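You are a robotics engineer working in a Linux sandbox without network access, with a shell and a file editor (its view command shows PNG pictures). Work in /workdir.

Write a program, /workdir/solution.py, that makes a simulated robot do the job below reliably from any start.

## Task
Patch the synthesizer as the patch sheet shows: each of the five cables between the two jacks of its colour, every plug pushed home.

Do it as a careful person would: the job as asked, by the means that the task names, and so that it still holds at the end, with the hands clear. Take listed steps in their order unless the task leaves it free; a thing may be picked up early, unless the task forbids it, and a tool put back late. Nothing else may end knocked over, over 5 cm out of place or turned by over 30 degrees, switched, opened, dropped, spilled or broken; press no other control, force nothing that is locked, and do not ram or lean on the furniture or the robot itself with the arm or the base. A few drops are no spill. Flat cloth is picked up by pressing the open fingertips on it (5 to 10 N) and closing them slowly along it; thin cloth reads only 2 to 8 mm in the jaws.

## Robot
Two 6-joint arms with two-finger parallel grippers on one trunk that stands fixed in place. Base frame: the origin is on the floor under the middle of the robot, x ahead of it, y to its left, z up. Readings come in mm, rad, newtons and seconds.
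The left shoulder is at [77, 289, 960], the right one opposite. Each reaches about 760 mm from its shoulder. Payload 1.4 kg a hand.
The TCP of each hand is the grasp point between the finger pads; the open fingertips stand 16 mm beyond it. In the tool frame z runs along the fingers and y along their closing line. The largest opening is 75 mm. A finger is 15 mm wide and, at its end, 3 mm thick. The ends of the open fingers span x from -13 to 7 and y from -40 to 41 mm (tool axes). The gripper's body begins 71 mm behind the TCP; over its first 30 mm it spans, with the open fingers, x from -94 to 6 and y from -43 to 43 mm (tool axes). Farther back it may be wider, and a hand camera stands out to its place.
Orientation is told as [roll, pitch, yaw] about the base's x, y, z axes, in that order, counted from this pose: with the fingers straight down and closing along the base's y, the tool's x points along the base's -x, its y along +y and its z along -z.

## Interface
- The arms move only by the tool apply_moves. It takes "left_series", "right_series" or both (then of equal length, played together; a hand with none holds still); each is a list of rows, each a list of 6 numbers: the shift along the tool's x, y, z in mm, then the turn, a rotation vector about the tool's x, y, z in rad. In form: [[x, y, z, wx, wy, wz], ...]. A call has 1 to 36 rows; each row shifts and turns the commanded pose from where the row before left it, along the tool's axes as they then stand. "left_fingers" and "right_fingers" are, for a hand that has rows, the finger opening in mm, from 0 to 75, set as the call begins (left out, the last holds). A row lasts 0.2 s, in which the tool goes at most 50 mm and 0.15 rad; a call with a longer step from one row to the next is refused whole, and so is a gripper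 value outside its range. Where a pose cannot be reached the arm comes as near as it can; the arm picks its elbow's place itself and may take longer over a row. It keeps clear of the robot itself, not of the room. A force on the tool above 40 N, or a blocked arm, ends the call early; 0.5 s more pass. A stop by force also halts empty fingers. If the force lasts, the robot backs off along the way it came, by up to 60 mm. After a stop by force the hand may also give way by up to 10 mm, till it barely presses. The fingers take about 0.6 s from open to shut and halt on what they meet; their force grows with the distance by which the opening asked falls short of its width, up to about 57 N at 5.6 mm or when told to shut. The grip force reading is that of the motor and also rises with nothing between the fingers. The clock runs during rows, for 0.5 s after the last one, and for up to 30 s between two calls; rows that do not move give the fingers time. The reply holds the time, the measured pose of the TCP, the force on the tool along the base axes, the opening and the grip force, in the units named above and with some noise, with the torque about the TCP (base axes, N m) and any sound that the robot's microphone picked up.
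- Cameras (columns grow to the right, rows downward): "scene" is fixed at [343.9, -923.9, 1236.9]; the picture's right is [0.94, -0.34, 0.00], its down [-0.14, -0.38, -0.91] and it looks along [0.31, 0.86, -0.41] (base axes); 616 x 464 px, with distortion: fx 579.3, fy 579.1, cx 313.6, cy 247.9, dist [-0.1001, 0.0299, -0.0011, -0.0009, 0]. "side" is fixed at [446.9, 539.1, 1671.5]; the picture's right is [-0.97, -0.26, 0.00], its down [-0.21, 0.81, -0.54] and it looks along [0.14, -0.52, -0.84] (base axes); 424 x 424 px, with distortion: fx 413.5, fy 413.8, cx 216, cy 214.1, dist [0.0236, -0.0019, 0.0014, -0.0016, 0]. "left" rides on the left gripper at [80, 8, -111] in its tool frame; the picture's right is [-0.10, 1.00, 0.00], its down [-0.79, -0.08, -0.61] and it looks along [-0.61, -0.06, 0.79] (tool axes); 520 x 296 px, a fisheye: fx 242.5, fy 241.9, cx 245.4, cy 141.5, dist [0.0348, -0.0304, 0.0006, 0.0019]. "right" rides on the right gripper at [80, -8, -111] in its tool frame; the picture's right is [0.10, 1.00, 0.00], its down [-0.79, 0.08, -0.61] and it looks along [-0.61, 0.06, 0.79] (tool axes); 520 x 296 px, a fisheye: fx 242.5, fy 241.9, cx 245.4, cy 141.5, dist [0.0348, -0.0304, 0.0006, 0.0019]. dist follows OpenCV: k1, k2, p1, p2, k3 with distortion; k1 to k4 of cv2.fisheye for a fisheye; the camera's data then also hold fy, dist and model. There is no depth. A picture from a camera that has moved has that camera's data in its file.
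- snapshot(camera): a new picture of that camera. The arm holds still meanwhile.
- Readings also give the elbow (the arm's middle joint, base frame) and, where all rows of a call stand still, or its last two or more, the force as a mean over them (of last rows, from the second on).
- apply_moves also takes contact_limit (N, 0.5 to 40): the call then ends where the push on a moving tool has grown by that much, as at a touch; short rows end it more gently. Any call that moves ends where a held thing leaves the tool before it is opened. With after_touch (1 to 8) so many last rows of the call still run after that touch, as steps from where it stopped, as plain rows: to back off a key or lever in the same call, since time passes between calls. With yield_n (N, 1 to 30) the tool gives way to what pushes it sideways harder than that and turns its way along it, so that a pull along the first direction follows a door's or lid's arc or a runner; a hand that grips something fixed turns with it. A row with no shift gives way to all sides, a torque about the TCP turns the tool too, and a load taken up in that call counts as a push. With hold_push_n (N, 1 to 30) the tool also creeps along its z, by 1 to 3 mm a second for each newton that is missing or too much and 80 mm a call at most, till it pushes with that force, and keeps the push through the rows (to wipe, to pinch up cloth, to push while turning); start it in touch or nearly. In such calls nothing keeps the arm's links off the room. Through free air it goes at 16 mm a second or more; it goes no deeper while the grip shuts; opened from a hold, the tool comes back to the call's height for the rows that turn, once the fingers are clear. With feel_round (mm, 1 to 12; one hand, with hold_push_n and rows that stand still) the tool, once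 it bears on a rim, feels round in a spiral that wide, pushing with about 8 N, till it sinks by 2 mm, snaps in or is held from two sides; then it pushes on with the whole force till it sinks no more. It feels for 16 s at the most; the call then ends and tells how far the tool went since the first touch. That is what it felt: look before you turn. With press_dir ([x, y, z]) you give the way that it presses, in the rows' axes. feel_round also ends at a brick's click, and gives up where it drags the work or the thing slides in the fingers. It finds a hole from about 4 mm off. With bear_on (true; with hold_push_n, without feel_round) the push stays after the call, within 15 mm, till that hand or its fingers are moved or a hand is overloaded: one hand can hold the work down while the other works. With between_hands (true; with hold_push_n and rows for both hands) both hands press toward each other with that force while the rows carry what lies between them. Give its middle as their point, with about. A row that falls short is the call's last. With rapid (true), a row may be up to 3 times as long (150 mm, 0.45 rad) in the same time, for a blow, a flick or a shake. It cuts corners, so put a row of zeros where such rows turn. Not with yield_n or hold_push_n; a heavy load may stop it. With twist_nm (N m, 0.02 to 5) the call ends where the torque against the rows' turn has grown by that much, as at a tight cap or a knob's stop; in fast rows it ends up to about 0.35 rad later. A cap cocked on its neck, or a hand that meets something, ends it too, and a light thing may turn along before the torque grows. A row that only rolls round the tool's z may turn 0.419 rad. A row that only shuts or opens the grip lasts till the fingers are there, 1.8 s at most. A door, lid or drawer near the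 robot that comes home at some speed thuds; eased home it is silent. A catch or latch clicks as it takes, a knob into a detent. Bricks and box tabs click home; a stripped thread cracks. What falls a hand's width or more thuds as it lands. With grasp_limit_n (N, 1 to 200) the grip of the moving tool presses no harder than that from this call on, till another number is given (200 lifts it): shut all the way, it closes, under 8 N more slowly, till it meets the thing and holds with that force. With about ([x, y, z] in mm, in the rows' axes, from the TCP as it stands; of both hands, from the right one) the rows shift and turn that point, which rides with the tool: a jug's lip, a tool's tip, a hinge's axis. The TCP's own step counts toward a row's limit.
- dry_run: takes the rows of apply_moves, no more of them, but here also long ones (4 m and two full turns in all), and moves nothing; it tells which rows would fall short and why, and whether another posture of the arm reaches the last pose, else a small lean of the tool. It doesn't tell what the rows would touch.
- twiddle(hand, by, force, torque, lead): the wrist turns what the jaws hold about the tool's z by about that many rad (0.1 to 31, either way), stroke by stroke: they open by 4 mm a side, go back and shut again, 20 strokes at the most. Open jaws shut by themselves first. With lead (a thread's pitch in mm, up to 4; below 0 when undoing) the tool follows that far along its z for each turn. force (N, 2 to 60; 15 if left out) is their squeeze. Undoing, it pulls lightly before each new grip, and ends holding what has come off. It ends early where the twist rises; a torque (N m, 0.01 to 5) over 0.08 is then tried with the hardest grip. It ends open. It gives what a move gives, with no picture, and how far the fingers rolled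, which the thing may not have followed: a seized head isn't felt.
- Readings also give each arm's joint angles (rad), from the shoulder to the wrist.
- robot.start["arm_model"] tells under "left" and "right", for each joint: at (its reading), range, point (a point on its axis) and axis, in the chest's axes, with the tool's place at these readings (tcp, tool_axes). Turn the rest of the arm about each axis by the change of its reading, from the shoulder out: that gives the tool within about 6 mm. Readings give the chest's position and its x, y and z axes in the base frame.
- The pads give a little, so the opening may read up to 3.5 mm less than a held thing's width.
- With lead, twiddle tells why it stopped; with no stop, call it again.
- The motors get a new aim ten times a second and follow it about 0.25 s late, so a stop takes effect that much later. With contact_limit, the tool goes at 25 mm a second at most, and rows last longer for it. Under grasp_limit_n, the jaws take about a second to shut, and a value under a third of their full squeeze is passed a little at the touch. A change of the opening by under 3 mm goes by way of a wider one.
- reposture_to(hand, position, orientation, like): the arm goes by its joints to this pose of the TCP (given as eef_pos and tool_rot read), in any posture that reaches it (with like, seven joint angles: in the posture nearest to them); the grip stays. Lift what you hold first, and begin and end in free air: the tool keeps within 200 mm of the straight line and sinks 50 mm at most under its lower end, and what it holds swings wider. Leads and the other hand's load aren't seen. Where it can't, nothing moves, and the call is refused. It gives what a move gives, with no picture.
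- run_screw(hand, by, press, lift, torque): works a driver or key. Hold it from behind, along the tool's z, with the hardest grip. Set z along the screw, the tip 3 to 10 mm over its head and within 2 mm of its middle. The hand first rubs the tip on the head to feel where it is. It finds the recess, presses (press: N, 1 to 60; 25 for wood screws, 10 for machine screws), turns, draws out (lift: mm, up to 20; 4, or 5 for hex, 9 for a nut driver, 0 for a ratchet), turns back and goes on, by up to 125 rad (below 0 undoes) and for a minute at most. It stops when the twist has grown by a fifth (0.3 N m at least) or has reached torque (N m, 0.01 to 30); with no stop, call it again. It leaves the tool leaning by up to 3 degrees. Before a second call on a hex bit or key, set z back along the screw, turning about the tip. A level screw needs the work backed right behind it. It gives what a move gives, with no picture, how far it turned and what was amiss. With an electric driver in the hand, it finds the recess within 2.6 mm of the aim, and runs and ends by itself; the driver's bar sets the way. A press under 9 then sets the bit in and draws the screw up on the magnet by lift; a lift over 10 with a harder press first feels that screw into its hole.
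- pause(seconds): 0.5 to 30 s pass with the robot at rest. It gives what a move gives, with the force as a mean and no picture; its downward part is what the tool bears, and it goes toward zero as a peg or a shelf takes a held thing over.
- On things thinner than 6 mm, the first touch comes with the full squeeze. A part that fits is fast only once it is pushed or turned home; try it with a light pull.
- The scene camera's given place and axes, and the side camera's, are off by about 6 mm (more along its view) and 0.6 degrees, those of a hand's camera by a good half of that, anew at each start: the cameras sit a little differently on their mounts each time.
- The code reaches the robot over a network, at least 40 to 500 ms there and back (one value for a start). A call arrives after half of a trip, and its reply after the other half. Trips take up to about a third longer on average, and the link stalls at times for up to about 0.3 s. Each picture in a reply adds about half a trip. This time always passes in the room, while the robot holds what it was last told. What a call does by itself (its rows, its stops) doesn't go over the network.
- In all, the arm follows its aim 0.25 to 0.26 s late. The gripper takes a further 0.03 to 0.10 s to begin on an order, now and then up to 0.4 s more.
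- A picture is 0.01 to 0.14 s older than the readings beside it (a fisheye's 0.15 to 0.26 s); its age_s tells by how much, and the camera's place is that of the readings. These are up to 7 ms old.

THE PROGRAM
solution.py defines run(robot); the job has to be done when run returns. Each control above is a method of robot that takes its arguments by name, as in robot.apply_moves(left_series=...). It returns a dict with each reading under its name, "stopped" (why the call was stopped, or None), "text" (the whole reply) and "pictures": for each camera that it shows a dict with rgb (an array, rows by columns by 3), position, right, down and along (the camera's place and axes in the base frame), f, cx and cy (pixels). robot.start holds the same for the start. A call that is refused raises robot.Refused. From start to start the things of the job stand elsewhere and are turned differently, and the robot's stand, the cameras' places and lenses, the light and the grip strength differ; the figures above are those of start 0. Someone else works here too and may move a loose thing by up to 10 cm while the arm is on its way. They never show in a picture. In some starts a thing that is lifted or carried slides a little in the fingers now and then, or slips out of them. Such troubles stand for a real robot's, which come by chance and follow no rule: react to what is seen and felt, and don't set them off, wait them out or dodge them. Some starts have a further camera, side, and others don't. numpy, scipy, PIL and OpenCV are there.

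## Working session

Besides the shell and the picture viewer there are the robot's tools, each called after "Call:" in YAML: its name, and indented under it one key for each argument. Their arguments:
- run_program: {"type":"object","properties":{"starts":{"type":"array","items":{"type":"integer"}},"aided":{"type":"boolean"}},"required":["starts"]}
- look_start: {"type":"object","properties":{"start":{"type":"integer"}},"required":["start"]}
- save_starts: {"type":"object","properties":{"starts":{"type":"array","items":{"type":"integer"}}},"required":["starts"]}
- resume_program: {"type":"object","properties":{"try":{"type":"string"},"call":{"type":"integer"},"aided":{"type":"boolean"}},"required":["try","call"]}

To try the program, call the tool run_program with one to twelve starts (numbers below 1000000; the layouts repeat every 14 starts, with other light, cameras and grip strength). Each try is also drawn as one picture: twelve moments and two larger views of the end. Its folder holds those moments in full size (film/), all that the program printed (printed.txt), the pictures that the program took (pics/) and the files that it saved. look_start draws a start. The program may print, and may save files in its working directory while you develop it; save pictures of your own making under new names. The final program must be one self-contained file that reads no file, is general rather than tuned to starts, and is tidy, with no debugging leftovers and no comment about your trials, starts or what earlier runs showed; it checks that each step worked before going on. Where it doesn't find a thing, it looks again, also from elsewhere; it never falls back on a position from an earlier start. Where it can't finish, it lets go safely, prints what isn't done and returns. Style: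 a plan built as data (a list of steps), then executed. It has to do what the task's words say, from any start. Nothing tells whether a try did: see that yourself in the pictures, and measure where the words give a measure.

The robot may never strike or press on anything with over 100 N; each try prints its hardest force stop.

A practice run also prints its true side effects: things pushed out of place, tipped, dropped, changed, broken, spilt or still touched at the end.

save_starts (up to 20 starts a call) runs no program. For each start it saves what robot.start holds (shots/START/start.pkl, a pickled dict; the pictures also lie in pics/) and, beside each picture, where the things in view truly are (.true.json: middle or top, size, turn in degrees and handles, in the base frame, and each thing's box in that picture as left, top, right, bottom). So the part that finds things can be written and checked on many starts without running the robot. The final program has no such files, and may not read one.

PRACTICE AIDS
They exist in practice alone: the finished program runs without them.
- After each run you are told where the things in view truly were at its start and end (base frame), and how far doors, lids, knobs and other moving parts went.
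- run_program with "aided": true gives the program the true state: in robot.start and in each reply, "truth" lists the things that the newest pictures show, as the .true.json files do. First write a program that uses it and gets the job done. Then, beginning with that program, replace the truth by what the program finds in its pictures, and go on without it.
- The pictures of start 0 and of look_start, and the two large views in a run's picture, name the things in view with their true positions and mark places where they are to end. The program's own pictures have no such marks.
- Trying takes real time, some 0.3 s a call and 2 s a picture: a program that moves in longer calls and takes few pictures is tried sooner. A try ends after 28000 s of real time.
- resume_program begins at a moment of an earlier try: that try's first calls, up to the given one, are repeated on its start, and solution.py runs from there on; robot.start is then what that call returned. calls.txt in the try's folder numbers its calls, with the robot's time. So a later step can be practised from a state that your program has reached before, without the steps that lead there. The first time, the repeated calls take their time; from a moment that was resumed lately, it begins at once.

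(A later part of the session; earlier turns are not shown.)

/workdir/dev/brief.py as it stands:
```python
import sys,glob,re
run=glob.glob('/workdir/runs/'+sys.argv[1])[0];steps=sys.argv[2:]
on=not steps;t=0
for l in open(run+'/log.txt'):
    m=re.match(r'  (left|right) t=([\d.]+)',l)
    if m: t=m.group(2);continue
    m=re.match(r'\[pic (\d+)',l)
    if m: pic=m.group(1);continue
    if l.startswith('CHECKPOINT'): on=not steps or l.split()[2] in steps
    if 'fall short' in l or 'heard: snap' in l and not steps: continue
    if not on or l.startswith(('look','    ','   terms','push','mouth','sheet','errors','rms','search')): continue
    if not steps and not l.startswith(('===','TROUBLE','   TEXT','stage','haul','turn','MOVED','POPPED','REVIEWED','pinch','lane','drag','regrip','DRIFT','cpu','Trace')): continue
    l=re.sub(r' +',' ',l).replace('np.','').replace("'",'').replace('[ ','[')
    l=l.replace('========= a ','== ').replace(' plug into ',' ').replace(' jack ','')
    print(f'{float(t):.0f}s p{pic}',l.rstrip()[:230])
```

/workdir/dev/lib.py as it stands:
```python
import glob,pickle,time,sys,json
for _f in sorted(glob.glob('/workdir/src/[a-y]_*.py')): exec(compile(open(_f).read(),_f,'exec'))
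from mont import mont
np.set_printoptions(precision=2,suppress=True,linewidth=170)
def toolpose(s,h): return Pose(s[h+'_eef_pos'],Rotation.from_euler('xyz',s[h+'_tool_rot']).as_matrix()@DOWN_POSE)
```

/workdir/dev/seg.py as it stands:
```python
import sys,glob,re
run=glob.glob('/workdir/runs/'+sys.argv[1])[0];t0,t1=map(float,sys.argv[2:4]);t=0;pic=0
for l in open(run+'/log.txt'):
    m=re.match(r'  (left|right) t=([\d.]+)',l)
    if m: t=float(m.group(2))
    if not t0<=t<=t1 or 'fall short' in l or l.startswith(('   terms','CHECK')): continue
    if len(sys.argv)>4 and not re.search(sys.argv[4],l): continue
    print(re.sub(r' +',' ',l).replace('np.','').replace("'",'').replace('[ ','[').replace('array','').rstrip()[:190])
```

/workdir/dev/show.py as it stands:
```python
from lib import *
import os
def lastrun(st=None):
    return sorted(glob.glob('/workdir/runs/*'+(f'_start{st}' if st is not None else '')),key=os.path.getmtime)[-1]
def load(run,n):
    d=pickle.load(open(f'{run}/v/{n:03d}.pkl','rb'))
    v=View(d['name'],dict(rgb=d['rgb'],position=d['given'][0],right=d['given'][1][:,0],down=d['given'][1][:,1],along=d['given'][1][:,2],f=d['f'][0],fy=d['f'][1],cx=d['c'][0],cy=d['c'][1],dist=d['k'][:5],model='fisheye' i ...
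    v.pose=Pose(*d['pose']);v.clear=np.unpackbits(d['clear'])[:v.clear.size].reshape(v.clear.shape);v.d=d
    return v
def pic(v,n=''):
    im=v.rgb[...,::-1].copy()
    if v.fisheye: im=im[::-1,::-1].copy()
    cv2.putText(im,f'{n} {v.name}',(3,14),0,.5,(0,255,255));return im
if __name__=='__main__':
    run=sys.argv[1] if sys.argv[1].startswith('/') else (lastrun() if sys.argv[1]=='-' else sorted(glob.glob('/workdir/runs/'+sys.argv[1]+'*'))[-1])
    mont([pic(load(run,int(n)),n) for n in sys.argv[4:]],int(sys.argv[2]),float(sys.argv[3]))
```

View /workdir/dev/m.png

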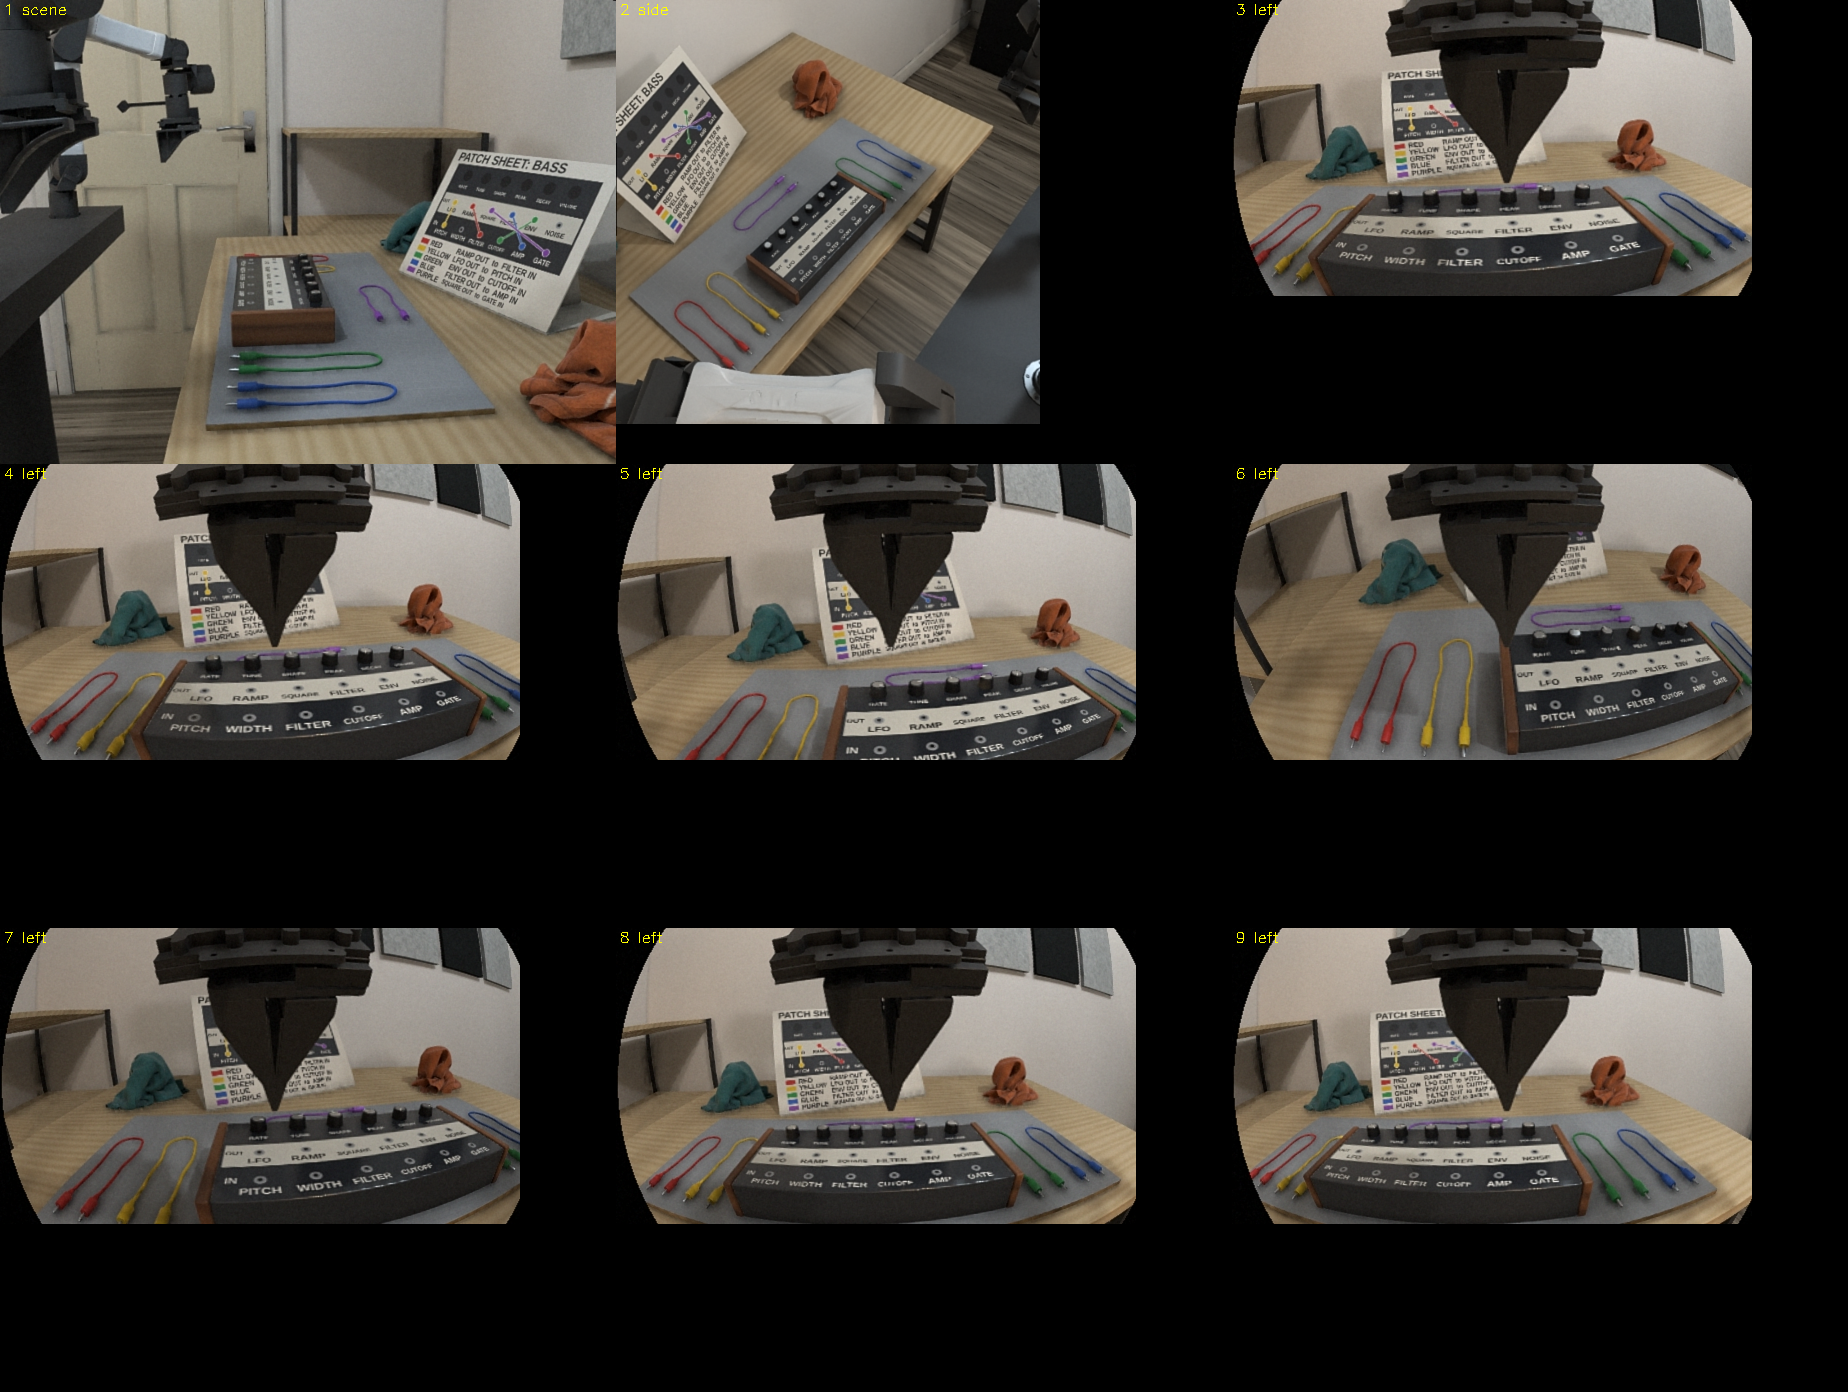

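```bash
cd /workdir/dev; python brief.py 026_start1030 | head -70; python seg.py 026_start1030 0 2600 "DRIFT|MOVED|^look|search" | cut -c1-110 | sed -n 20,110p
```

```text
91s p18 ========= the purple cable out from behind the synthesizer
91s p18 == green OUT5
189s p26 regrip [0.6 0.4 0.3]
199s p26 == blue IN5
212s p28 DRIFT (float64(5.189029760110624), float64(1.8356215927194215)) 32
273s p32 regrip [0.9 0.3 1.7]
283s p32 == blue OUT4
431s p47 TROUBLE the right arm cannot reach its way
450s p47 stage right at [37. -336. -45.5] heading 150 rise 0 roll 0 lean 99 room 49 cost 8.4
464s p47  TEXT [heard: thud, stopped in row 10 (right hand): the held thing left the tool; the commanded pose is now the measured one]
471s p47 == blue OUT4
592s p58 regrip [0.2 -0.3 -0.5]
592s p58 TROUBLE the plug has slipped
602s p58 == blue OUT4
622s p61 TROUBLE the plug does not stand in its
629s p61 == blue OUT4
826s p75 == green IN4
897s p82 TROUBLE the left arm cannot reach its way
915s p82 stage left at [-3. -312. -45.5] heading 90 rise 0 roll 0 lean 79 room 24 cost 3.1
932s p82 == green IN4
1019s p90 TROUBLE the left arm cannot reach its way
1019s p90  TEXT [heard: pop]
1054s p94 POPPED [(IN, 3), (IN, 4), (OUT, 3), (OUT, 4)] {(IN, 3): 99.0, (IN, 4): 99.0, (OUT, 3): 99.0, (OUT, 4): 99.0}
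1054s p94 == green OUT5
1081s p97 TROUBLE the plug does not stand in its
1088s p97 == green OUT5
1108s p100 DRIFT (float64(168.86977387412188), float64(4.809476558798482)) 8
1154s p104  TEXT [heard: pop]
1183s p108 TROUBLE the plug does not show in the hand
1194s p108 stage left at [-43. -312. -40.9] heading 90 rise 20 roll 0 lean 60 room 27 cost 7.8
1223s p108 == green OUT5
1228s p109 DRIFT (float64(123.95247676732245), float64(35.26617505200483)) 6
1280s p115 DRIFT (float64(124.10239738589166), float64(37.254320051207756)) 5
1285s p116 TROUBLE the plug does not show in the hand
1297s p116 stage right at [-43. -312. -40.9] heading 90 rise 20 roll 0 lean 60 room 27 cost 5.9
1317s p116 == blue OUT4
1338s p119 TROUBLE the plug does not stand in its
1343s p119 == blue OUT4
1379s p123 TROUBLE the plugs body is not in the jaws (they read 0.0 mm)
1382s p123 == green OUT5
1419s p125  TEXT [stopped in row 5 (left hand): the force on the tool passed its limit at 40 N (the readings are from after the stop); the commanded pose is now the measured one]
1420s p125 TROUBLE the left arm was stopped: stopped in row 5 (left hand): the force on the tool passed its limit at 40 N (the readings are from after the stop); the commanded pose is now the measured one
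1420s p125  TEXT [heard: thud]
1425s p125 == green OUT5
1469s p127 TROUBLE the plug has slipped
1477s p127 == green OUT5
1506s p131 DRIFT (float64(132.79341287681234), float64(49.284659469881944)) 5
1520s p133 DRIFT (float64(124.933052858166), float64(18.147570499033534)) 5
1572s p136 TROUBLE the plug has slipped
1580s p136 == green OUT5
1671s p145 TROUBLE the plug has slipped
1679s p145 == green OUT5
1707s p149 DRIFT (float64(95.68139222775822), float64(8.152538492003613)) 5
1721s p151 DRIFT (float64(130.74378506502174), float64(16.970485360831105)) 5
1775s p155 TROUBLE the plug has slipped
1783s p155 == blue OUT4
1805s p159 DRIFT (float64(126.57124269816674), float64(9.990058072814868)) 5
1922s p175 TROUBLE the plug has slipped
1930s p175 == blue OUT4
2028s p190 DRIFT (float64(121.10892427221955), float64(30.100471514442006)) 5
2052s p193 DRIFT (float64(119.96990899568642), float64(23.326874113414203)) 7
2081s p195 TROUBLE the plug has slipped
2089s p195 == blue OUT4
2237s p215 TROUBLE the plug has slipped
2245s p215 == blue OUT4
2297s p223 DRIFT (float64(89.73473036311067), float64(35.03004944632826)) 5
2388s p235 TROUBLE the plug has slipped
2396s p235 == blue OUT4
2513s p252 DRIFT (float64(126.39270799510727), float64(7.769759204918172)) 5
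2542s p255 TROUBLE the plug has slipped
look right (29, ([1.6, -2.2, -2. , -0.2, 0. , -0.1]))
look right (22, ([-0.1, 0.5, 0.9, 0. , -0.1, 0.1]))
look right (17, ([-0. , 0.7, 0.6, -0. , -0.1, 0. ]))
look right (17, ([-0.1, 0.8, 0.4, -0. , -0.1, 0.1]))
look right (17, ([-0.2, 0.8, 0.1, -0. , -0. , 0.1]))
look right (30, ([-0.9, 0.1, -1.4, 0.3, 0.6, -0.1]))
DRIFT (float64(5.189029760110624), float64(1.8356215927194215)) 32
look right (32, ([-2.6, 4.5, 0.8, 0.6, 0.4, 0.4]))
look left (30, ([0.7, 0.2, -2. , -0. , 0.1, 0. ]))
look left (43, ([-0.6, 2.4, -4.6, 0.4, 0.4, 0.3]))
look left (33, ([0. , 2.2, -2.4, 0.2, 0.3, 0.1]))
look right (23, ([-0.5, -0.8, -1.4, 0.2, 0.4, -0. ]))
look right (37, ([-2. , -1.9, -2.3, -0.2, 0.4, 0.1]))
look left (25, ([-1. , -1.2, -0.2, -0.1, 0.2, -0.3]))
look left (33, ([-0.7, -0.6, -1.7, 0.2, 0. , -0. ]))
look left (25, ([-0.6, -0.5, -1.4, 0. , 0.1, -0.1]))
look left (20, ([-0. , -0.5, -0.4, 0.1, 0. , -0.2]))
look left (17, ([-2.6, 1.2, 0.2, -0.1, 0.6, -0.1]))
look left (14, ([-1.5, 1. , 0.6, -0.1, 0.4, -0.1]))
look left (13, ([-1.1, 0.5, 0.5, -0.1, 0.3, -0.1]))
look left (14, ([-1. , 0.3, 0.4, -0.1, 0.3, -0.2]))
look left (31, ([-0.1, -0.2, -0.8, 0.1, -0. , 0.1]))
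look left (19, ([-2.2, -1.6, -0.3, -0.1, 0.3, -0.4]))
look left (17, ([-1.9, -1.6, -0.5, -0.1, 0.2, -0.3]))
look left (15, ([-1.8, -1.3, -0.3, -0.2, 0.2, -0.3]))
look right (38, ([-0.4, -1.1, -0.3, -0.1, 0.1, -0. ]))
look right (19, ([-1.8, -2.7, -3. , -0.2, 0.3, 0.1]))
look left (24, ([0.9, 0.4, -0.6, 0.1, -0. , 0.1]))
look left (30, ([0.1, 0.1, -0.9, 0.1, 0. , 0.1]))
look left (23, ([0.4, 0.4, -0.9, 0.1, 0. , 0.1]))
look left (25, ([0.4, 0.7, -0.8, 0.1, 0.1, 0.1]))
look left (24, ([0.4, 0.8, -0.8, 0.1, 0.1, 0.1]))
look left (23, ([0.7, -0.7, -0.4, 0. , -0.1, -0. ]))
look left (17, ([0.3, -0.9, -0.2, -0. , -0.1, 0.1]))
look left (19, ([-0. , -0.7, -0.6, 0. , -0. , 0.1]))
look left (27, ([-1. , 1.3, 0. , 0.1, 0.3, 0. ]))
look left (26, ([0.3, 0.1, -0.5, 0. , 0. , -0. ]))
look right (20, ([0.4, -0.5, -1.8, -0.1, 0.2, 0.2]))
look left (16, ([1.3, -1.9, 1.1, -0.3, -0.1, -0.3]))
look left (26, ([0.5, 1.6, -0.2, -0. , -0.2, 0.1]))
look right (15, ([-0.7, 2.3, -0. , 0.4, 0.4, -0.1]))
look right (32, ([-0.6, 1.9, 1.6, 0.1, -0.1, 0. ]))
look right (23, ([-0.7, 0.2, -1. , -0.1, 0.2, 0.5]))
look right (19, ([0.7, -0. , 0.4, 0. , 0. , -0.2]))
look right (27, ([-2.4, 2.5, -0.7, 0.3, 0.5, 0.5]))
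look right (15, ([-1.4, 1.6, 0.5, 0.5, 0.3, -0. ]))
look right (32, ([0.7, 0.7, 1.4, 0.1, -0.1, -0.1]))
look right (31, ([0.6, 1.2, 1.6, 0.1, -0.1, -0. ]))
look right (31, ([0.4, 1.4, 1.6, 0.1, -0.1, 0. ]))
look left (22, ([-0.4, -0.6, -0.1, 0.1, 0.1, 0.1]))
look left (22, ([0.4, 0.6, -0.5, -0.1, 0. , 0. ]))
look right (37, ([-0.8, 0.3, -0.1, 0.1, 0.1, 0. ]))
look right (23, ([0.1, -0.8, 0.3, 0.4, 0.2, -0.3]))
look right (18, ([0.7, -0.7, -0.1, -0.1, -0. , -0.4]))
look right (29, ([-0.5, -0.7, -1.7, 0.1, 0.3, 0.2]))
look right (28, ([-0.4, -0.4, -1.4, 0.1, 0.2, 0.2]))
look right (27, ([-0.3, -0.3, -1.2, 0.1, 0.1, 0.2]))
look right (31, ([-1.9, -1.1, -2.3, -0.3, 0.2, 0.2]))
look right (22, ([-0.1, -1.4, -3.2, -0.1, 0.3, -0.2]))
look right (10, ([-0.2, -1. , 0.1, -0.1, 0.2, -0.3]))
look right (31, ([0.6, -1.1, -1.2, 0.1, 0.1, 0. ]))
look right (29, ([0.2, -0.9, -1.3, 0.1, 0.1, 0.1]))
look right (29, ([-0.1, -0.5, -1.2, 0.1, 0.1, 0.1]))
look right (28, ([-0.4, -0.3, -1. , 0.1, 0.1, 0.1]))
look left None
look left None
look right None
look left None
look left None
look left None
look right None
look left None
look left None
DRIFT (float64(168.86977387412188), float64(4.809476558798482)) 8
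look left None
look right None
look left None
look right None
look right None
look right None
look right None
DRIFT (float64(123.95247676732245), float64(35.26617505200483)) 6
look right None
look right None
look left None
look left None
DRIFT (float64(124.10239738589166), float64(37.254320051207756)) 5
look left None
look left None
look left None
look right None
```

```bash
cd /workdir/dev; python seg.py 026_start1030 985 1025 | cut -c1-170 | head -60; python show.py 026_start1030 3 1 86 87 88 89 90 91
```

```text
 right t=987.2 rows=22 at=[354.9 -7. 896.3] err=[1.1 -1.3 -1.8] F=[-2.4 -1. 0. ] w=0.0 {} g=38.7
[pic 87 right]
look right (31, ([0.6, -1.1, -1.2, 0.1, 0.1, 0. ]))
hold [31.7 -1.5 23.4] was [31.5 -0.7 24. ] lean 68.9 side 1.3 [True_, True_] from [123.5 -208.9 120.2]
 left t=990.5 rows=8 at=[404.4 122.6 839.6] err=[-2.2 0.2 -1.7] F=[-0.4 0.1 1.9] w=10.6 {} g=45.2
 left t=992.5 rows=7 at=[406.2 122.1 839.7] err=[-2.2 -0.1 -2.8] F=[-0.6 0.2 1.3] w=10.6 {} g=45.3
[pic 88 right]
look right (29, ([0.2, -0.9, -1.3, 0.1, 0.1, 0.1]))
hold [31.9 -0.5 22.1] was [31.7 -1.5 23.4] lean 72.7 side 0.2 [True_, True_] from [123.6 -208.8 120.3]
 left t=995.5 rows=7 at=[406. 122.5 839.9] err=[-1.7 -0.4 -2.9] F=[-0.1 0.8 1.9] w=10.6 {} g=45.2
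[pic 89 right]
look right (29, ([-0.1, -0.5, -1.2, 0.1, 0.1, 0.1]))
hold [32.9 0.2 21.9] was [31.9 -0.5 22.1] lean 74.7 side -0.1 [True_, True_] from [123.7 -208.8 120.2]
 left t=998.6 rows=7 at=[404.9 124. 840.2] err=[-1.4 0.8 -3.2] F=[-1.8 -0.2 1.3] w=10.6 {} g=44.9
 left t=1000.7 rows=7 at=[403.6 122.3 841.1] err=[-2.5 -0.1 -2.6] F=[0.6 0.5 1.2] w=10.6 {} g=45.0
 left t=1002.7 rows=7 at=[403.6 122.2 840.8] err=[-3.3 -0.7 -2.6] F=[-0.9 0.5 1.6] w=10.6 {} g=44.8
[pic 90 right]
look right (28, ([-0.4, -0.3, -1. , 0.1, 0.1, 0.1]))
hold [31.9 -0. 21.9] was [32.9 0.2 21.9] lean 73.9 side 0.2 [True_, True_] from [123.8 -208.7 120.2]
 left t=1006.3 rows=9 at=[404.3 123.5 828.9] err=[1.8 -2.2 10. ] F=[1.3 -0.4 3.8] w=10.6 {} g=44.9
enter tip [-0.4 0.8 -5.9] [1.3 -0.4 3.8]
 right t=1012.2 rows=26 at=[319.3 -460.4 986.7] err=[-0.7 -0.4 -1.4] F=[-1.4 1.2 -1.5] w=0.0 {} g=39.5
 left t=1013.6 rows=4 at=[402.7 121.8 826. ] err=[8.2 -6.2 18.7] F=[3.3 -1.8 1.8] w=10.6 {} g=44.9
push 5 tip [-1.9 -0.8 -8.8] [3.3 -1.8 1.8] 0
 left t=1015.0 rows=4 at=[402.5 123.1 824.2] err=[14.7 -7.9 31.4] F=[1.2 -0.5 8.7] w=10.6 {} g=44.8
push 8 tip [-2.1 0.3 -10.6] [1.2 -0.5 8.7] 0
 left t=1016.4 rows=4 at=[400.4 123.9 820.2] err=[20. -10.3 40.4] F=[0.1 -0.5 11.3] w=10.6 {} g=45.0
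push 11 tip [-4.4 1.2 -14.6] [0.1 -0.5 11.3] 0
 left t=1017.7 rows=4 at=[399.7 122.9 818.1] err=[27.2 -14.6 53. ] F=[-2.4 2.2 15.3] w=10.6 {} g=44.8
push 14 tip [-5.2 0.2 -16.8] [-2.4 2.2 15.3] 0
 TEXT [heard: snap]
 left t=1019.1 rows=4 at=[398.9 123.4 813.6] err=[34.8 -17.8 59.1] F=[0.5 -0.9 14.6] w=10.6 {} g=44.5
push 17 tip [-6.5 0.8 -21.4] [0.5 -0.9 14.6] 1
TROUBLE the left arm cannot reach its way
 TEXT [heard: pop]
 left t=1022.9 rows=15 at=[319.8 456. 989.8] err=[-0.1 -4. 1.7] F=[-1.9 -1.1 -0.7] w=10.6 {} g=44.1
```

View /workdir/dev/m.png

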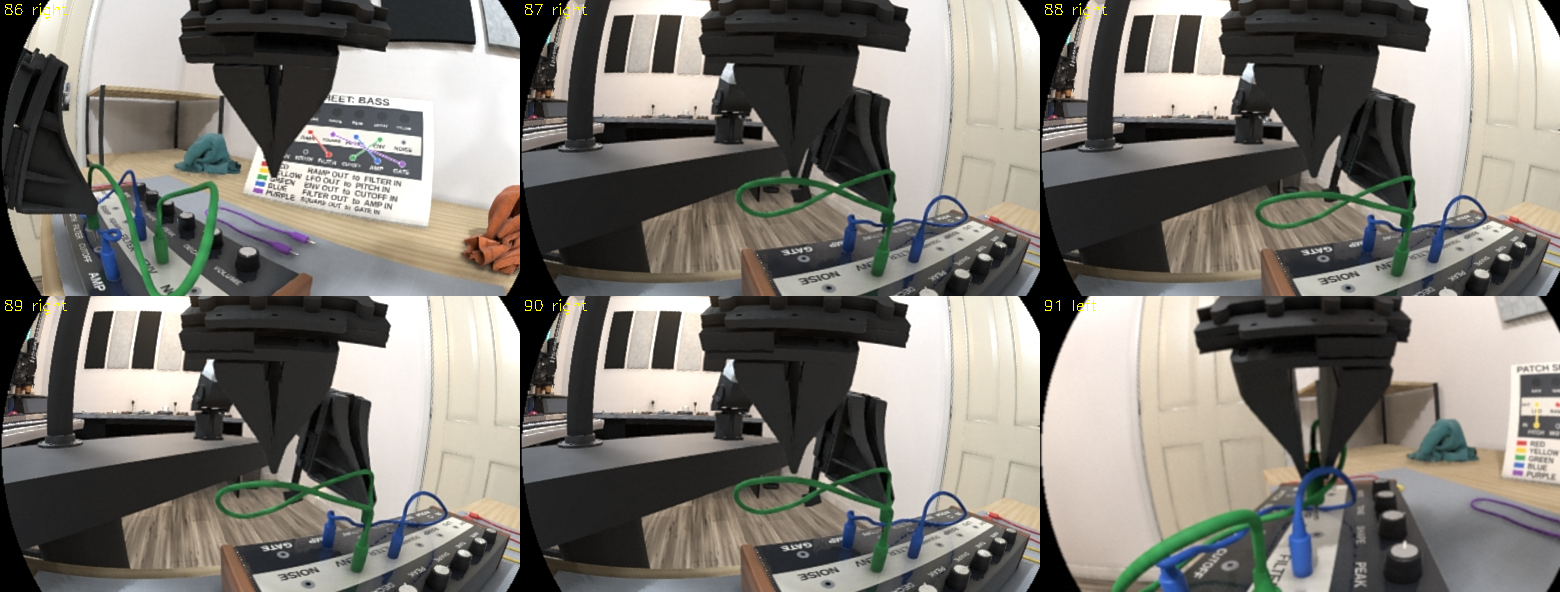

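```bash
cd /workdir/dev; python brief.py 026_start1009 | cut -c1-150 | head -50; grep -n "out of reach" ../runs/026_*/log.txt | grep TEXT | cut -c1-330 | head -12
```

```text
110s p18 ========= the purple cable out from behind the synthesizer
110s p18 haul left at [-53.9 422.2 -54.5] heading 15 rise 0 roll 0 lean 100 room 39 other [-72.1 489.8] cost 18.4
136s p20 haul right at [-0.5 -510.3 -54.5] heading -30 rise 0 roll 0 lean 130 room 36 other [34.5 -449.7] cost 9.2
136s p20 haul right at [-0.5 -510.3 -54.5] heading -30 rise 0 roll 0 lean 130 room 36 other [34.5 -449.7] cost 9.2
200s p21 ========= the purple cable out from behind the synthesizer
200s p21 haul left at [-53.9 422.2 -54.5] heading 15 rise 0 roll 0 lean 100 room 39 other [-72.1 489.8] cost 18.4
219s p24 == green OUT5
310s p32 == blue IN5
385s p38 == blue OUT4
471s p45 regrip [1.2 1.6 -0.2]
483s p45 == green IN4
570s p51 regrip [1.3 0.5 -0.1]
580s p51 == purple IN6
681s p59 regrip [0.8 -0.1 0.8]
693s p59 == purple OUT3
731s p63  TEXT ["right hand out of reach, approached as far as the arm can: row 1 (row 1: the arm cant take that pose from this posture; short by 0.0 
733s p63 TROUBLE the right arm was stopped: out of reach
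745s p63 == purple OUT3
776s p66  TEXT ["right hand out of reach, approached as far as the arm can: row 1 (row 1: the arm cant take that pose from this posture; short by 0.0 
778s p66 TROUBLE the right arm was stopped: out of reach
790s p66 == purple OUT3
820s p69  TEXT ["right hand out of reach, approached as far as the arm can: row 1 (row 1: the arm cant take that pose from this posture; short by 0.0 
822s p69 TROUBLE the right arm was stopped: out of reach
834s p69 == purple OUT3
862s p72  TEXT [stopped in row 4 (right hand): the held thing left the tool; the commanded pose is now the measured one]
863s p72 TROUBLE the right arm was stopped: stopped in row 4 (right hand): the held thing left the tool; the commanded pose is now the measured one
876s p72 == purple OUT3
902s p75  TEXT [stopped in row 4 (right hand): the held thing left the tool; the commanded pose is now the measured one]
904s p75 TROUBLE the right arm was stopped: stopped in row 4 (right hand): the held thing left the tool; the commanded pose is now the measured one
916s p75 == yellow OUT1
1020s p82 regrip [1.6 -1.2 0.1]
1032s p82 == yellow IN1
1178s p90 == purple OUT3
1209s p93  TEXT ["right hand out of reach, approached as far as the arm can: row 1 (row 1: the arm cant take that pose from this posture; short by 0.0
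1211s p93 TROUBLE the right arm was stopped: out of reach
1223s p93 == purple OUT3
1249s p96  TEXT ["right hand out of reach, approached as far as the arm can: row 1 (row 1: the arm cant take that pose from this posture; short by 0.0
1252s p96 TROUBLE the right arm was stopped: out of reach
1263s p96 == purple OUT3
1294s p99 TROUBLE the plug has slipped
1305s p99 == purple OUT3
1331s p102  TEXT [stopped in row 3 (right hand): the held thing left the tool; the commanded pose is now the measured one]
1333s p102 TROUBLE the right arm was stopped: stopped in row 3 (right hand): the held thing left the tool; the commanded pose is now the measured one
1344s p102 == purple OUT3
1366s p105  TEXT [stopped in row 4 (right hand): the held thing left the tool; the commanded pose is now the measured one]
1370s p105 TROUBLE the right arm was stopped: stopped in row 4 (right hand): the held thing left the tool; the commanded pose is now the measured one
1381s p105 == red OUT2
1476s p113 == purple OUT3
1511s p116  TEXT ["right hand out of reach, approached as far as the arm can: row 1 (row 1: the arm cant take that pose from this posture; short by 0.
1513s p116 TROUBLE the right arm was stopped: out of reach
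../runs/026_start1009/log.txt:521:   TEXT ["right hand out of reach, approached as far as the arm can: row 1 (row 1: the arm can't take that pose from this posture; short by 0.0 mm and 0.07 rad)"]
../runs/026_start1009/log.txt:552:   TEXT ["right hand out of reach, approached as far as the arm can: row 1 (row 1: the arm can't take that pose from this posture; short by 0.0 mm and 0.087 rad)"]
../runs/026_start1009/log.txt:584:   TEXT ["right hand out of reach, approached as far as the arm can: row 1 (row 1: the arm can't take that pose from this posture; short by 0.0 mm and 0.087 rad)"]
../runs/026_start1009/log.txt:855:   TEXT ["right hand out of reach, approached as far as the arm can: row 1 (row 1: the arm can't take that pose from this posture; short by 0.0 mm and 0.07 rad)"]
../runs/026_start1009/log.txt:886:   TEXT ["right hand out of reach, approached as far as the arm can: row 1 (row 1: the arm can't take that pose from this posture; short by 0.0 mm and 0.052 rad)"]
../runs/026_start1009/log.txt:1082:   TEXT ["right hand out of reach, approached as far as the arm can: row 1 (row 1: the arm can't take that pose from this posture; short by 0.0 mm and 0.052 rad)"]
../runs/026_start1009/log.txt:1204:   TEXT ["right hand out of reach, approached as far as the arm can: row 1 (row 1: the arm can't take that pose from this posture; short by 0.0 mm and 0.07 rad)"]
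../runs/026_start1009/log.txt:1297:   TEXT ["right hand out of reach, approached as far as the arm can: row 1 (row 1: the arm can't take that pose from this posture; short by 0.0 mm and 0.087 rad)"]
../runs/026_start1009/log.txt:1328:   TEXT ["right hand out of reach, approached as far as the arm can: row 1 (row 1: the arm can't take that pose from this posture; short by 0.0 mm and 0.087 rad)"]
../runs/026_start1009/log.txt:1422:   TEXT ["right hand out of reach, approached as far as the arm can: row 1 (row 1: the arm can't take that pose from this posture; short by 0.0 mm and 0.087 rad)"]
../runs/026_start1020/log.txt:837:   TEXT ["right hand out of reach, approached as far as the arm can: row 1 (row 1: the arm would meet the robot's body; short by 14.0 mm and 0.052 rad)"]
```

```bash
cd /workdir/dev; python brief.py 026_start1020 | cut -c1-150 | grep -v regrip | head -40; python brief.py 026_start1014 | cut -c1-150 | grep -v regrip| head -40
```

```text
100s p18 ========= the purple cable out from behind the synthesizer
100s p18 == green OUT5
223s p24 == blue IN5
342s p30 == blue OUT4
438s p36 == green IN4
581s p43 == purple IN6
610s p46 haul right at [-47.7 -312.7 -27.2] heading -45 rise 60 roll 0 lean 70 room 58 other [1.7 -263.3] cost 10.7
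610s p46 haul right at [-47.7 -312.7 -27.2] heading -45 rise 60 roll 0 lean 70 room 58 other [1.7 -263.3] cost 10.7
682s p47 == purple IN6
833s p55 == purple OUT3
1001s p65 == yellow OUT1
1092s p73 == yellow IN1
1183s p79  TEXT ["right hand out of reach, approached as far as the arm can: row 1 (row 1: the arm would meet the robots body; short by 14.0 mm and 0.
1184s p79 TROUBLE the right arm was stopped: out of reach
1193s p79 == yellow IN1
1219s p81 == red OUT2
1316s p89  TEXT [the right forearm leant on something, up to 10 N]
1408s p93 == red IN3
1427s p96 stage right at [37. 312. -35.9] heading -105 rise -35 roll 0 lean -120 room 60 cost 5.9
1455s p96 TROUBLE the right arm finds no free way
1455s p96 == red IN3
1468s p98 stage right at [37. 312. -35.9] heading -105 rise -35 roll 0 lean -120 room 60 cost 5.9
1494s p98 TROUBLE the right arm finds no free way
1494s p98 == red IN3
1507s p100 stage right at [37. 312. -35.9] heading -105 rise -35 roll 0 lean -120 room 60 cost 5.9
1535s p100 TROUBLE the right arm finds no free way
1535s p100 == red IN3
1548s p102 stage right at [37. 312. -35.9] heading -105 rise -35 roll 0 lean -120 room 60 cost 5.9
1573s p102 TROUBLE the right arm finds no free way
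1573s p102 == red IN3
1586s p104 stage right at [37. 312. -35.9] heading -105 rise -35 roll 0 lean -120 room 60 cost 5.9
1614s p104 TROUBLE the right arm finds no free way
1614s p104 == red IN3
1627s p106 stage right at [37. 312. -35.9] heading -105 rise -35 roll 0 lean -120 room 60 cost 5.9
1657s p106 TROUBLE the right arm finds no free way
1657s p106 == red IN3
1669s p108 stage right at [37. 312. -35.9] heading -105 rise -35 roll 0 lean -120 room 60 cost 5.9
1698s p108 TROUBLE the right arm finds no free way
1698s p108 == red IN3
1711s p110 stage right at [37. 312. -35.9] heading -105 rise -35 roll 0 lean -120 room 60 cost 5.9
90s p18 ========= the purple cable out from behind the synthesizer
90s p18 haul left at [-63. 445. -54.5] heading -0 rise 0 roll 0 lean 100 room 43 other [-63. 515.] cost 18.4
112s p20 haul right at [-0.5 -510.3 -54.5] heading -30 rise 0 roll 0 lean 120 room 42 other [34.5 -449.7] cost 9.2
112s p20 haul right at [-0.5 -510.3 -54.5] heading -30 rise 0 roll 0 lean 130 room 36 other [34.5 -449.7] cost 9.2
185s p23 ========= the purple cable out from behind the synthesizer
185s p23 haul left at [-63. 445. -54.5] heading -0 rise 0 roll 0 lean 100 room 43 other [-63. 515.] cost 18.4
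205s p26 == green OUT5
297s p34 == blue IN5
389s p42 == blue OUT4
467s p48 == green IN4
562s p56 == purple IN6
652s p60 TROUBLE the plug has slipped
655s p60  TEXT [heard: thud, thud]
668s p60 == purple IN6
689s p64 DRIFT (float64(5.1842624351532125), float64(2.8134871436437066)) 25
815s p82 TROUBLE no loose purple plug is in sight
820s p82 == purple IN6
965s p102 TROUBLE no loose purple plug is in sight
970s p102 == purple IN6
1056s p113 DRIFT (float64(7.537561866067835), float64(3.27569582026797)) 16
1136s p123 TROUBLE no loose purple plug is in sight
1141s p123 == purple IN6
1287s p143 TROUBLE no loose purple plug is in sight
1291s p143 == yellow OUT1
1378s p150 == yellow IN1
1488s p156 == purple IN6
1573s p167 DRIFT (float64(5.000199676288702), float64(4.435948417754844)) 14
1644s p177 TROUBLE no hand gets at a purple plug
1651s p177 == red OUT2
1741s p184 == purple OUT3
1788s p190 TROUBLE no hand gets at a purple plug
1792s p190 == purple OUT3
1829s p195 TROUBLE no hand gets at a purple plug
1835s p195 == purple OUT3
1922s p205 DRIFT (float64(6.176296408888487), float64(2.095828901693153)) 21
1997s p216 DRIFT (float64(2.2660021111331394), float64(5.3490631730475116)) 13
2003s p217 TROUBLE no loose purple plug is in sight
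2008s p217 == purple OUT3
2084s p226 DRIFT (float64(6.547608745952875), float64(0.5502386932664017)) 21
2171s p238 TROUBLE no loose purple plug is in sight
```

```bash
cd /workdir/dev; python seg.py 026_start1009 693 745 | cut -c1-200; python seg.py 026_start1009 845 864 | cut -c1-200;  python show.py 026_start1009 3 1 60 61 62 63 71 72
```

```text
 right t=693.3 rows=5 at=[436.9 -165.2 896.3] err=[1.7 -0.1 -0.8] F=[0.5 0. -1.3] w=19.6 {} g=0.1
========= a purple plug into OUT jack 3
 right t=700.5 rows=15 at=[482.1 -525.8 858. ] err=[0.7 -0. 2.5] F=[-3. 1.9 -0.2] w=0.0 {right_fingers: 0.0} g=44.2
[pic 60 right]
look right (17, ([-1.6, -3.6, -1.3, -0.2, 0.3, 0. ]))
 right t=707.2 rows=8 at=[483.9 -344.8 856.8] err=[2.5 1.1 1.3] F=[-3.7 -0.1 -0.5] w=0.0 {} g=43.8
[pic 61 right]
look right (19, ([-0.6, -1.1, -1.1, -0.2, 0.1, 0.1]))
 purple at [-46.6 -123.1 18.1] heading -111 rise -42 evidence 0.57
 purple at [-101.9 -357.8 -54.5] heading 86 rise 0 evidence 0.74
 purple at [60.4 328.2 -45.5] heading 0 rise 0 evidence 0.00
 purple at [-16.8 -115.8 -29.1] heading -122 rise 0 evidence -0.46
 purple at [-41.7 -109.3 -29.2] heading -95 rise 0 evidence -0.53
 purple at [20.6 23. -35.7] heading -78 rise -0 evidence -0.07
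 purple at [265.4 164.7 -54.5] heading 0 rise 0 evidence 0.00
 right t=713.1 rows=6 at=[389.1 -379. 854.7] err=[0.4 -0.5 -0.8] F=[2.1 0.6 -0.4] w=0.0 {} g=44.1
[pic 62 right]
look right (23, ([-0.5, -0.9, -0.6, -0.2, 0.2, -0.2]))
 purple at [-47.8 -124.4 13.9] heading 40 rise 86 evidence 1.32
 purple at [-101.9 -362. -54.5] heading 85 rise 0 evidence 1.57
 purple at [16.3 -34.7 -27.8] heading -107 rise -0 evidence -0.27
 purple at [189.7 117.4 -45.5] heading 0 rise 0 evidence 0.00
 purple at [137.7 116. -45.5] heading 0 rise 0 evidence 0.00
 purple at [60.4 328.2 -45.5] heading 0 rise 0 evidence 0.00
LYING purple [[-101.9 -362. -54.5] head 85 rise 0 ev 1.6] TRUE []
grasp right lean 70 roll 0 skew 0 bite 6.0 direct True cost 2.0 room 19.3 open 28.0 deeper 0.0 clutter 0/36
 right t=719.5 rows=15 at=[421.2 -388.8 789.4] err=[0.7 1.2 0.1] F=[-0.1 -0.9 0.2] w=28.0 {right_fingers: 28.0} g=0.1
[pic 63 right]
refit by [-1.8 -1.5 0. ] turn 1 evidence 0.89 [1. 1. 0. 1.]
 right t=722.2 rows=6 at=[418.1 -404.2 760.3] err=[0.5 -0.1 1.7] F=[-0.2 1.4 1.7] w=28.0 {} g=0.1
 right t=724.2 rows=6 at=[417.5 -404.9 757.5] err=[1.8 -1.1 11.4] F=[-3.7 9.3 22. ] w=27.6 {} g=0.1
set down off by [0.1 1.3 6.5 -0.9 0.3 -0.3]
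 right t=731.3 rows=7 at=[416.7 -407.3 757.9] err=[1. -3.4 11.9] F=[-0.7 7.4 20.5] w=6.0 {grasp_limit_n: 10, right_fingers: 0.0} g=9.3
 TEXT ["right hand out of reach, approached as far as the arm can: row 1 (row 1: the arm cant take that pose from this posture; short by 0.0 mm and 0.07 rad)"]
 right t=733.4 rows=5 at=[416.2 -407.9 761.5] err=[0.6 -3.9 15.7] F=[0.5 0.5 0.2] w=28.0 {grasp_limit_n: 200, right_fingers: 28.0} g=0.1
TROUBLE the right arm was stopped: out of reach
 right t=735.7 rows=2 at=[416.3 -407.7 761.6] err=[-0. 0. 0.] F=[1.5 -0.6 -0.4] w=28.0 {} g=0.0
 right t=737.6 rows=5 at=[416.2 -407.7 761.5] err=[-0.1 0. -0.1] F=[0.5 1. -0.4] w=28.0 {grasp_limit_n: 200, right_fingers: 28.0} g=0.0
 right t=739.5 rows=5 at=[415.9 -401.4 799.2] err=[-0.8 -0.1 -1.3] F=[1.2 0.3 -0.7] w=28.0 {} g=0.1
 right t=744.8 rows=20 at=[320.1 -461.8 984.7] err=[0.1 -1.8 -0.8] F=[0.1 0.6 0.1] w=28.0 {} g=0.0
========= a purple plug into OUT jack 3
 right t=852.5 rows=26 at=[417.7 -395.7 790.2] err=[0. 1.7 0.8] F=[-0.6 0.1 0.8] w=28.0 {right_fingers: 28.0} g=0.1
[pic 72 right]
refit by [-1.9 -2.1 -0.2] turn -0 evidence 0.91 [1. 1. 0. 1.]
 right t=855.2 rows=6 at=[415.7 -412.3 760.1] err=[-0.3 -0.7 1.5] F=[-2.5 1.7 2.1] w=28.0 {} g=0.0
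 right t=857.2 rows=6 at=[415.1 -413.1 757.6] err=[0.7 -1.9 11.6] F=[-4.2 9.1 22.3] w=27.6 {} g=0.1
set down off by [-0.8 0.9 6.5 -0.9 0.5 -0.1]
 right t=861.8 rows=7 at=[416.1 -414.8 757.5] err=[1.6 -3.6 11.6] F=[-1.3 6.6 18.3] w=8.0 {grasp_limit_n: 10, right_fingers: 0.0} g=8.8
 TEXT [stopped in row 4 (right hand): the held thing left the tool; the commanded pose is now the measured one]
 right t=863.4 rows=5 at=[413.9 -408.1 771.6] err=[-2.3 -6.1 -17.7] F=[-0.7 0.1 1. ] w=0.0 {grasp_limit_n: 200} g=44.4 stopped in row 4 (right hand): the held thing left the tool; the comman
TROUBLE the right arm was stopped: stopped in row 4 (right hand): the held thing left the tool; the commanded pose is now the measured one
```

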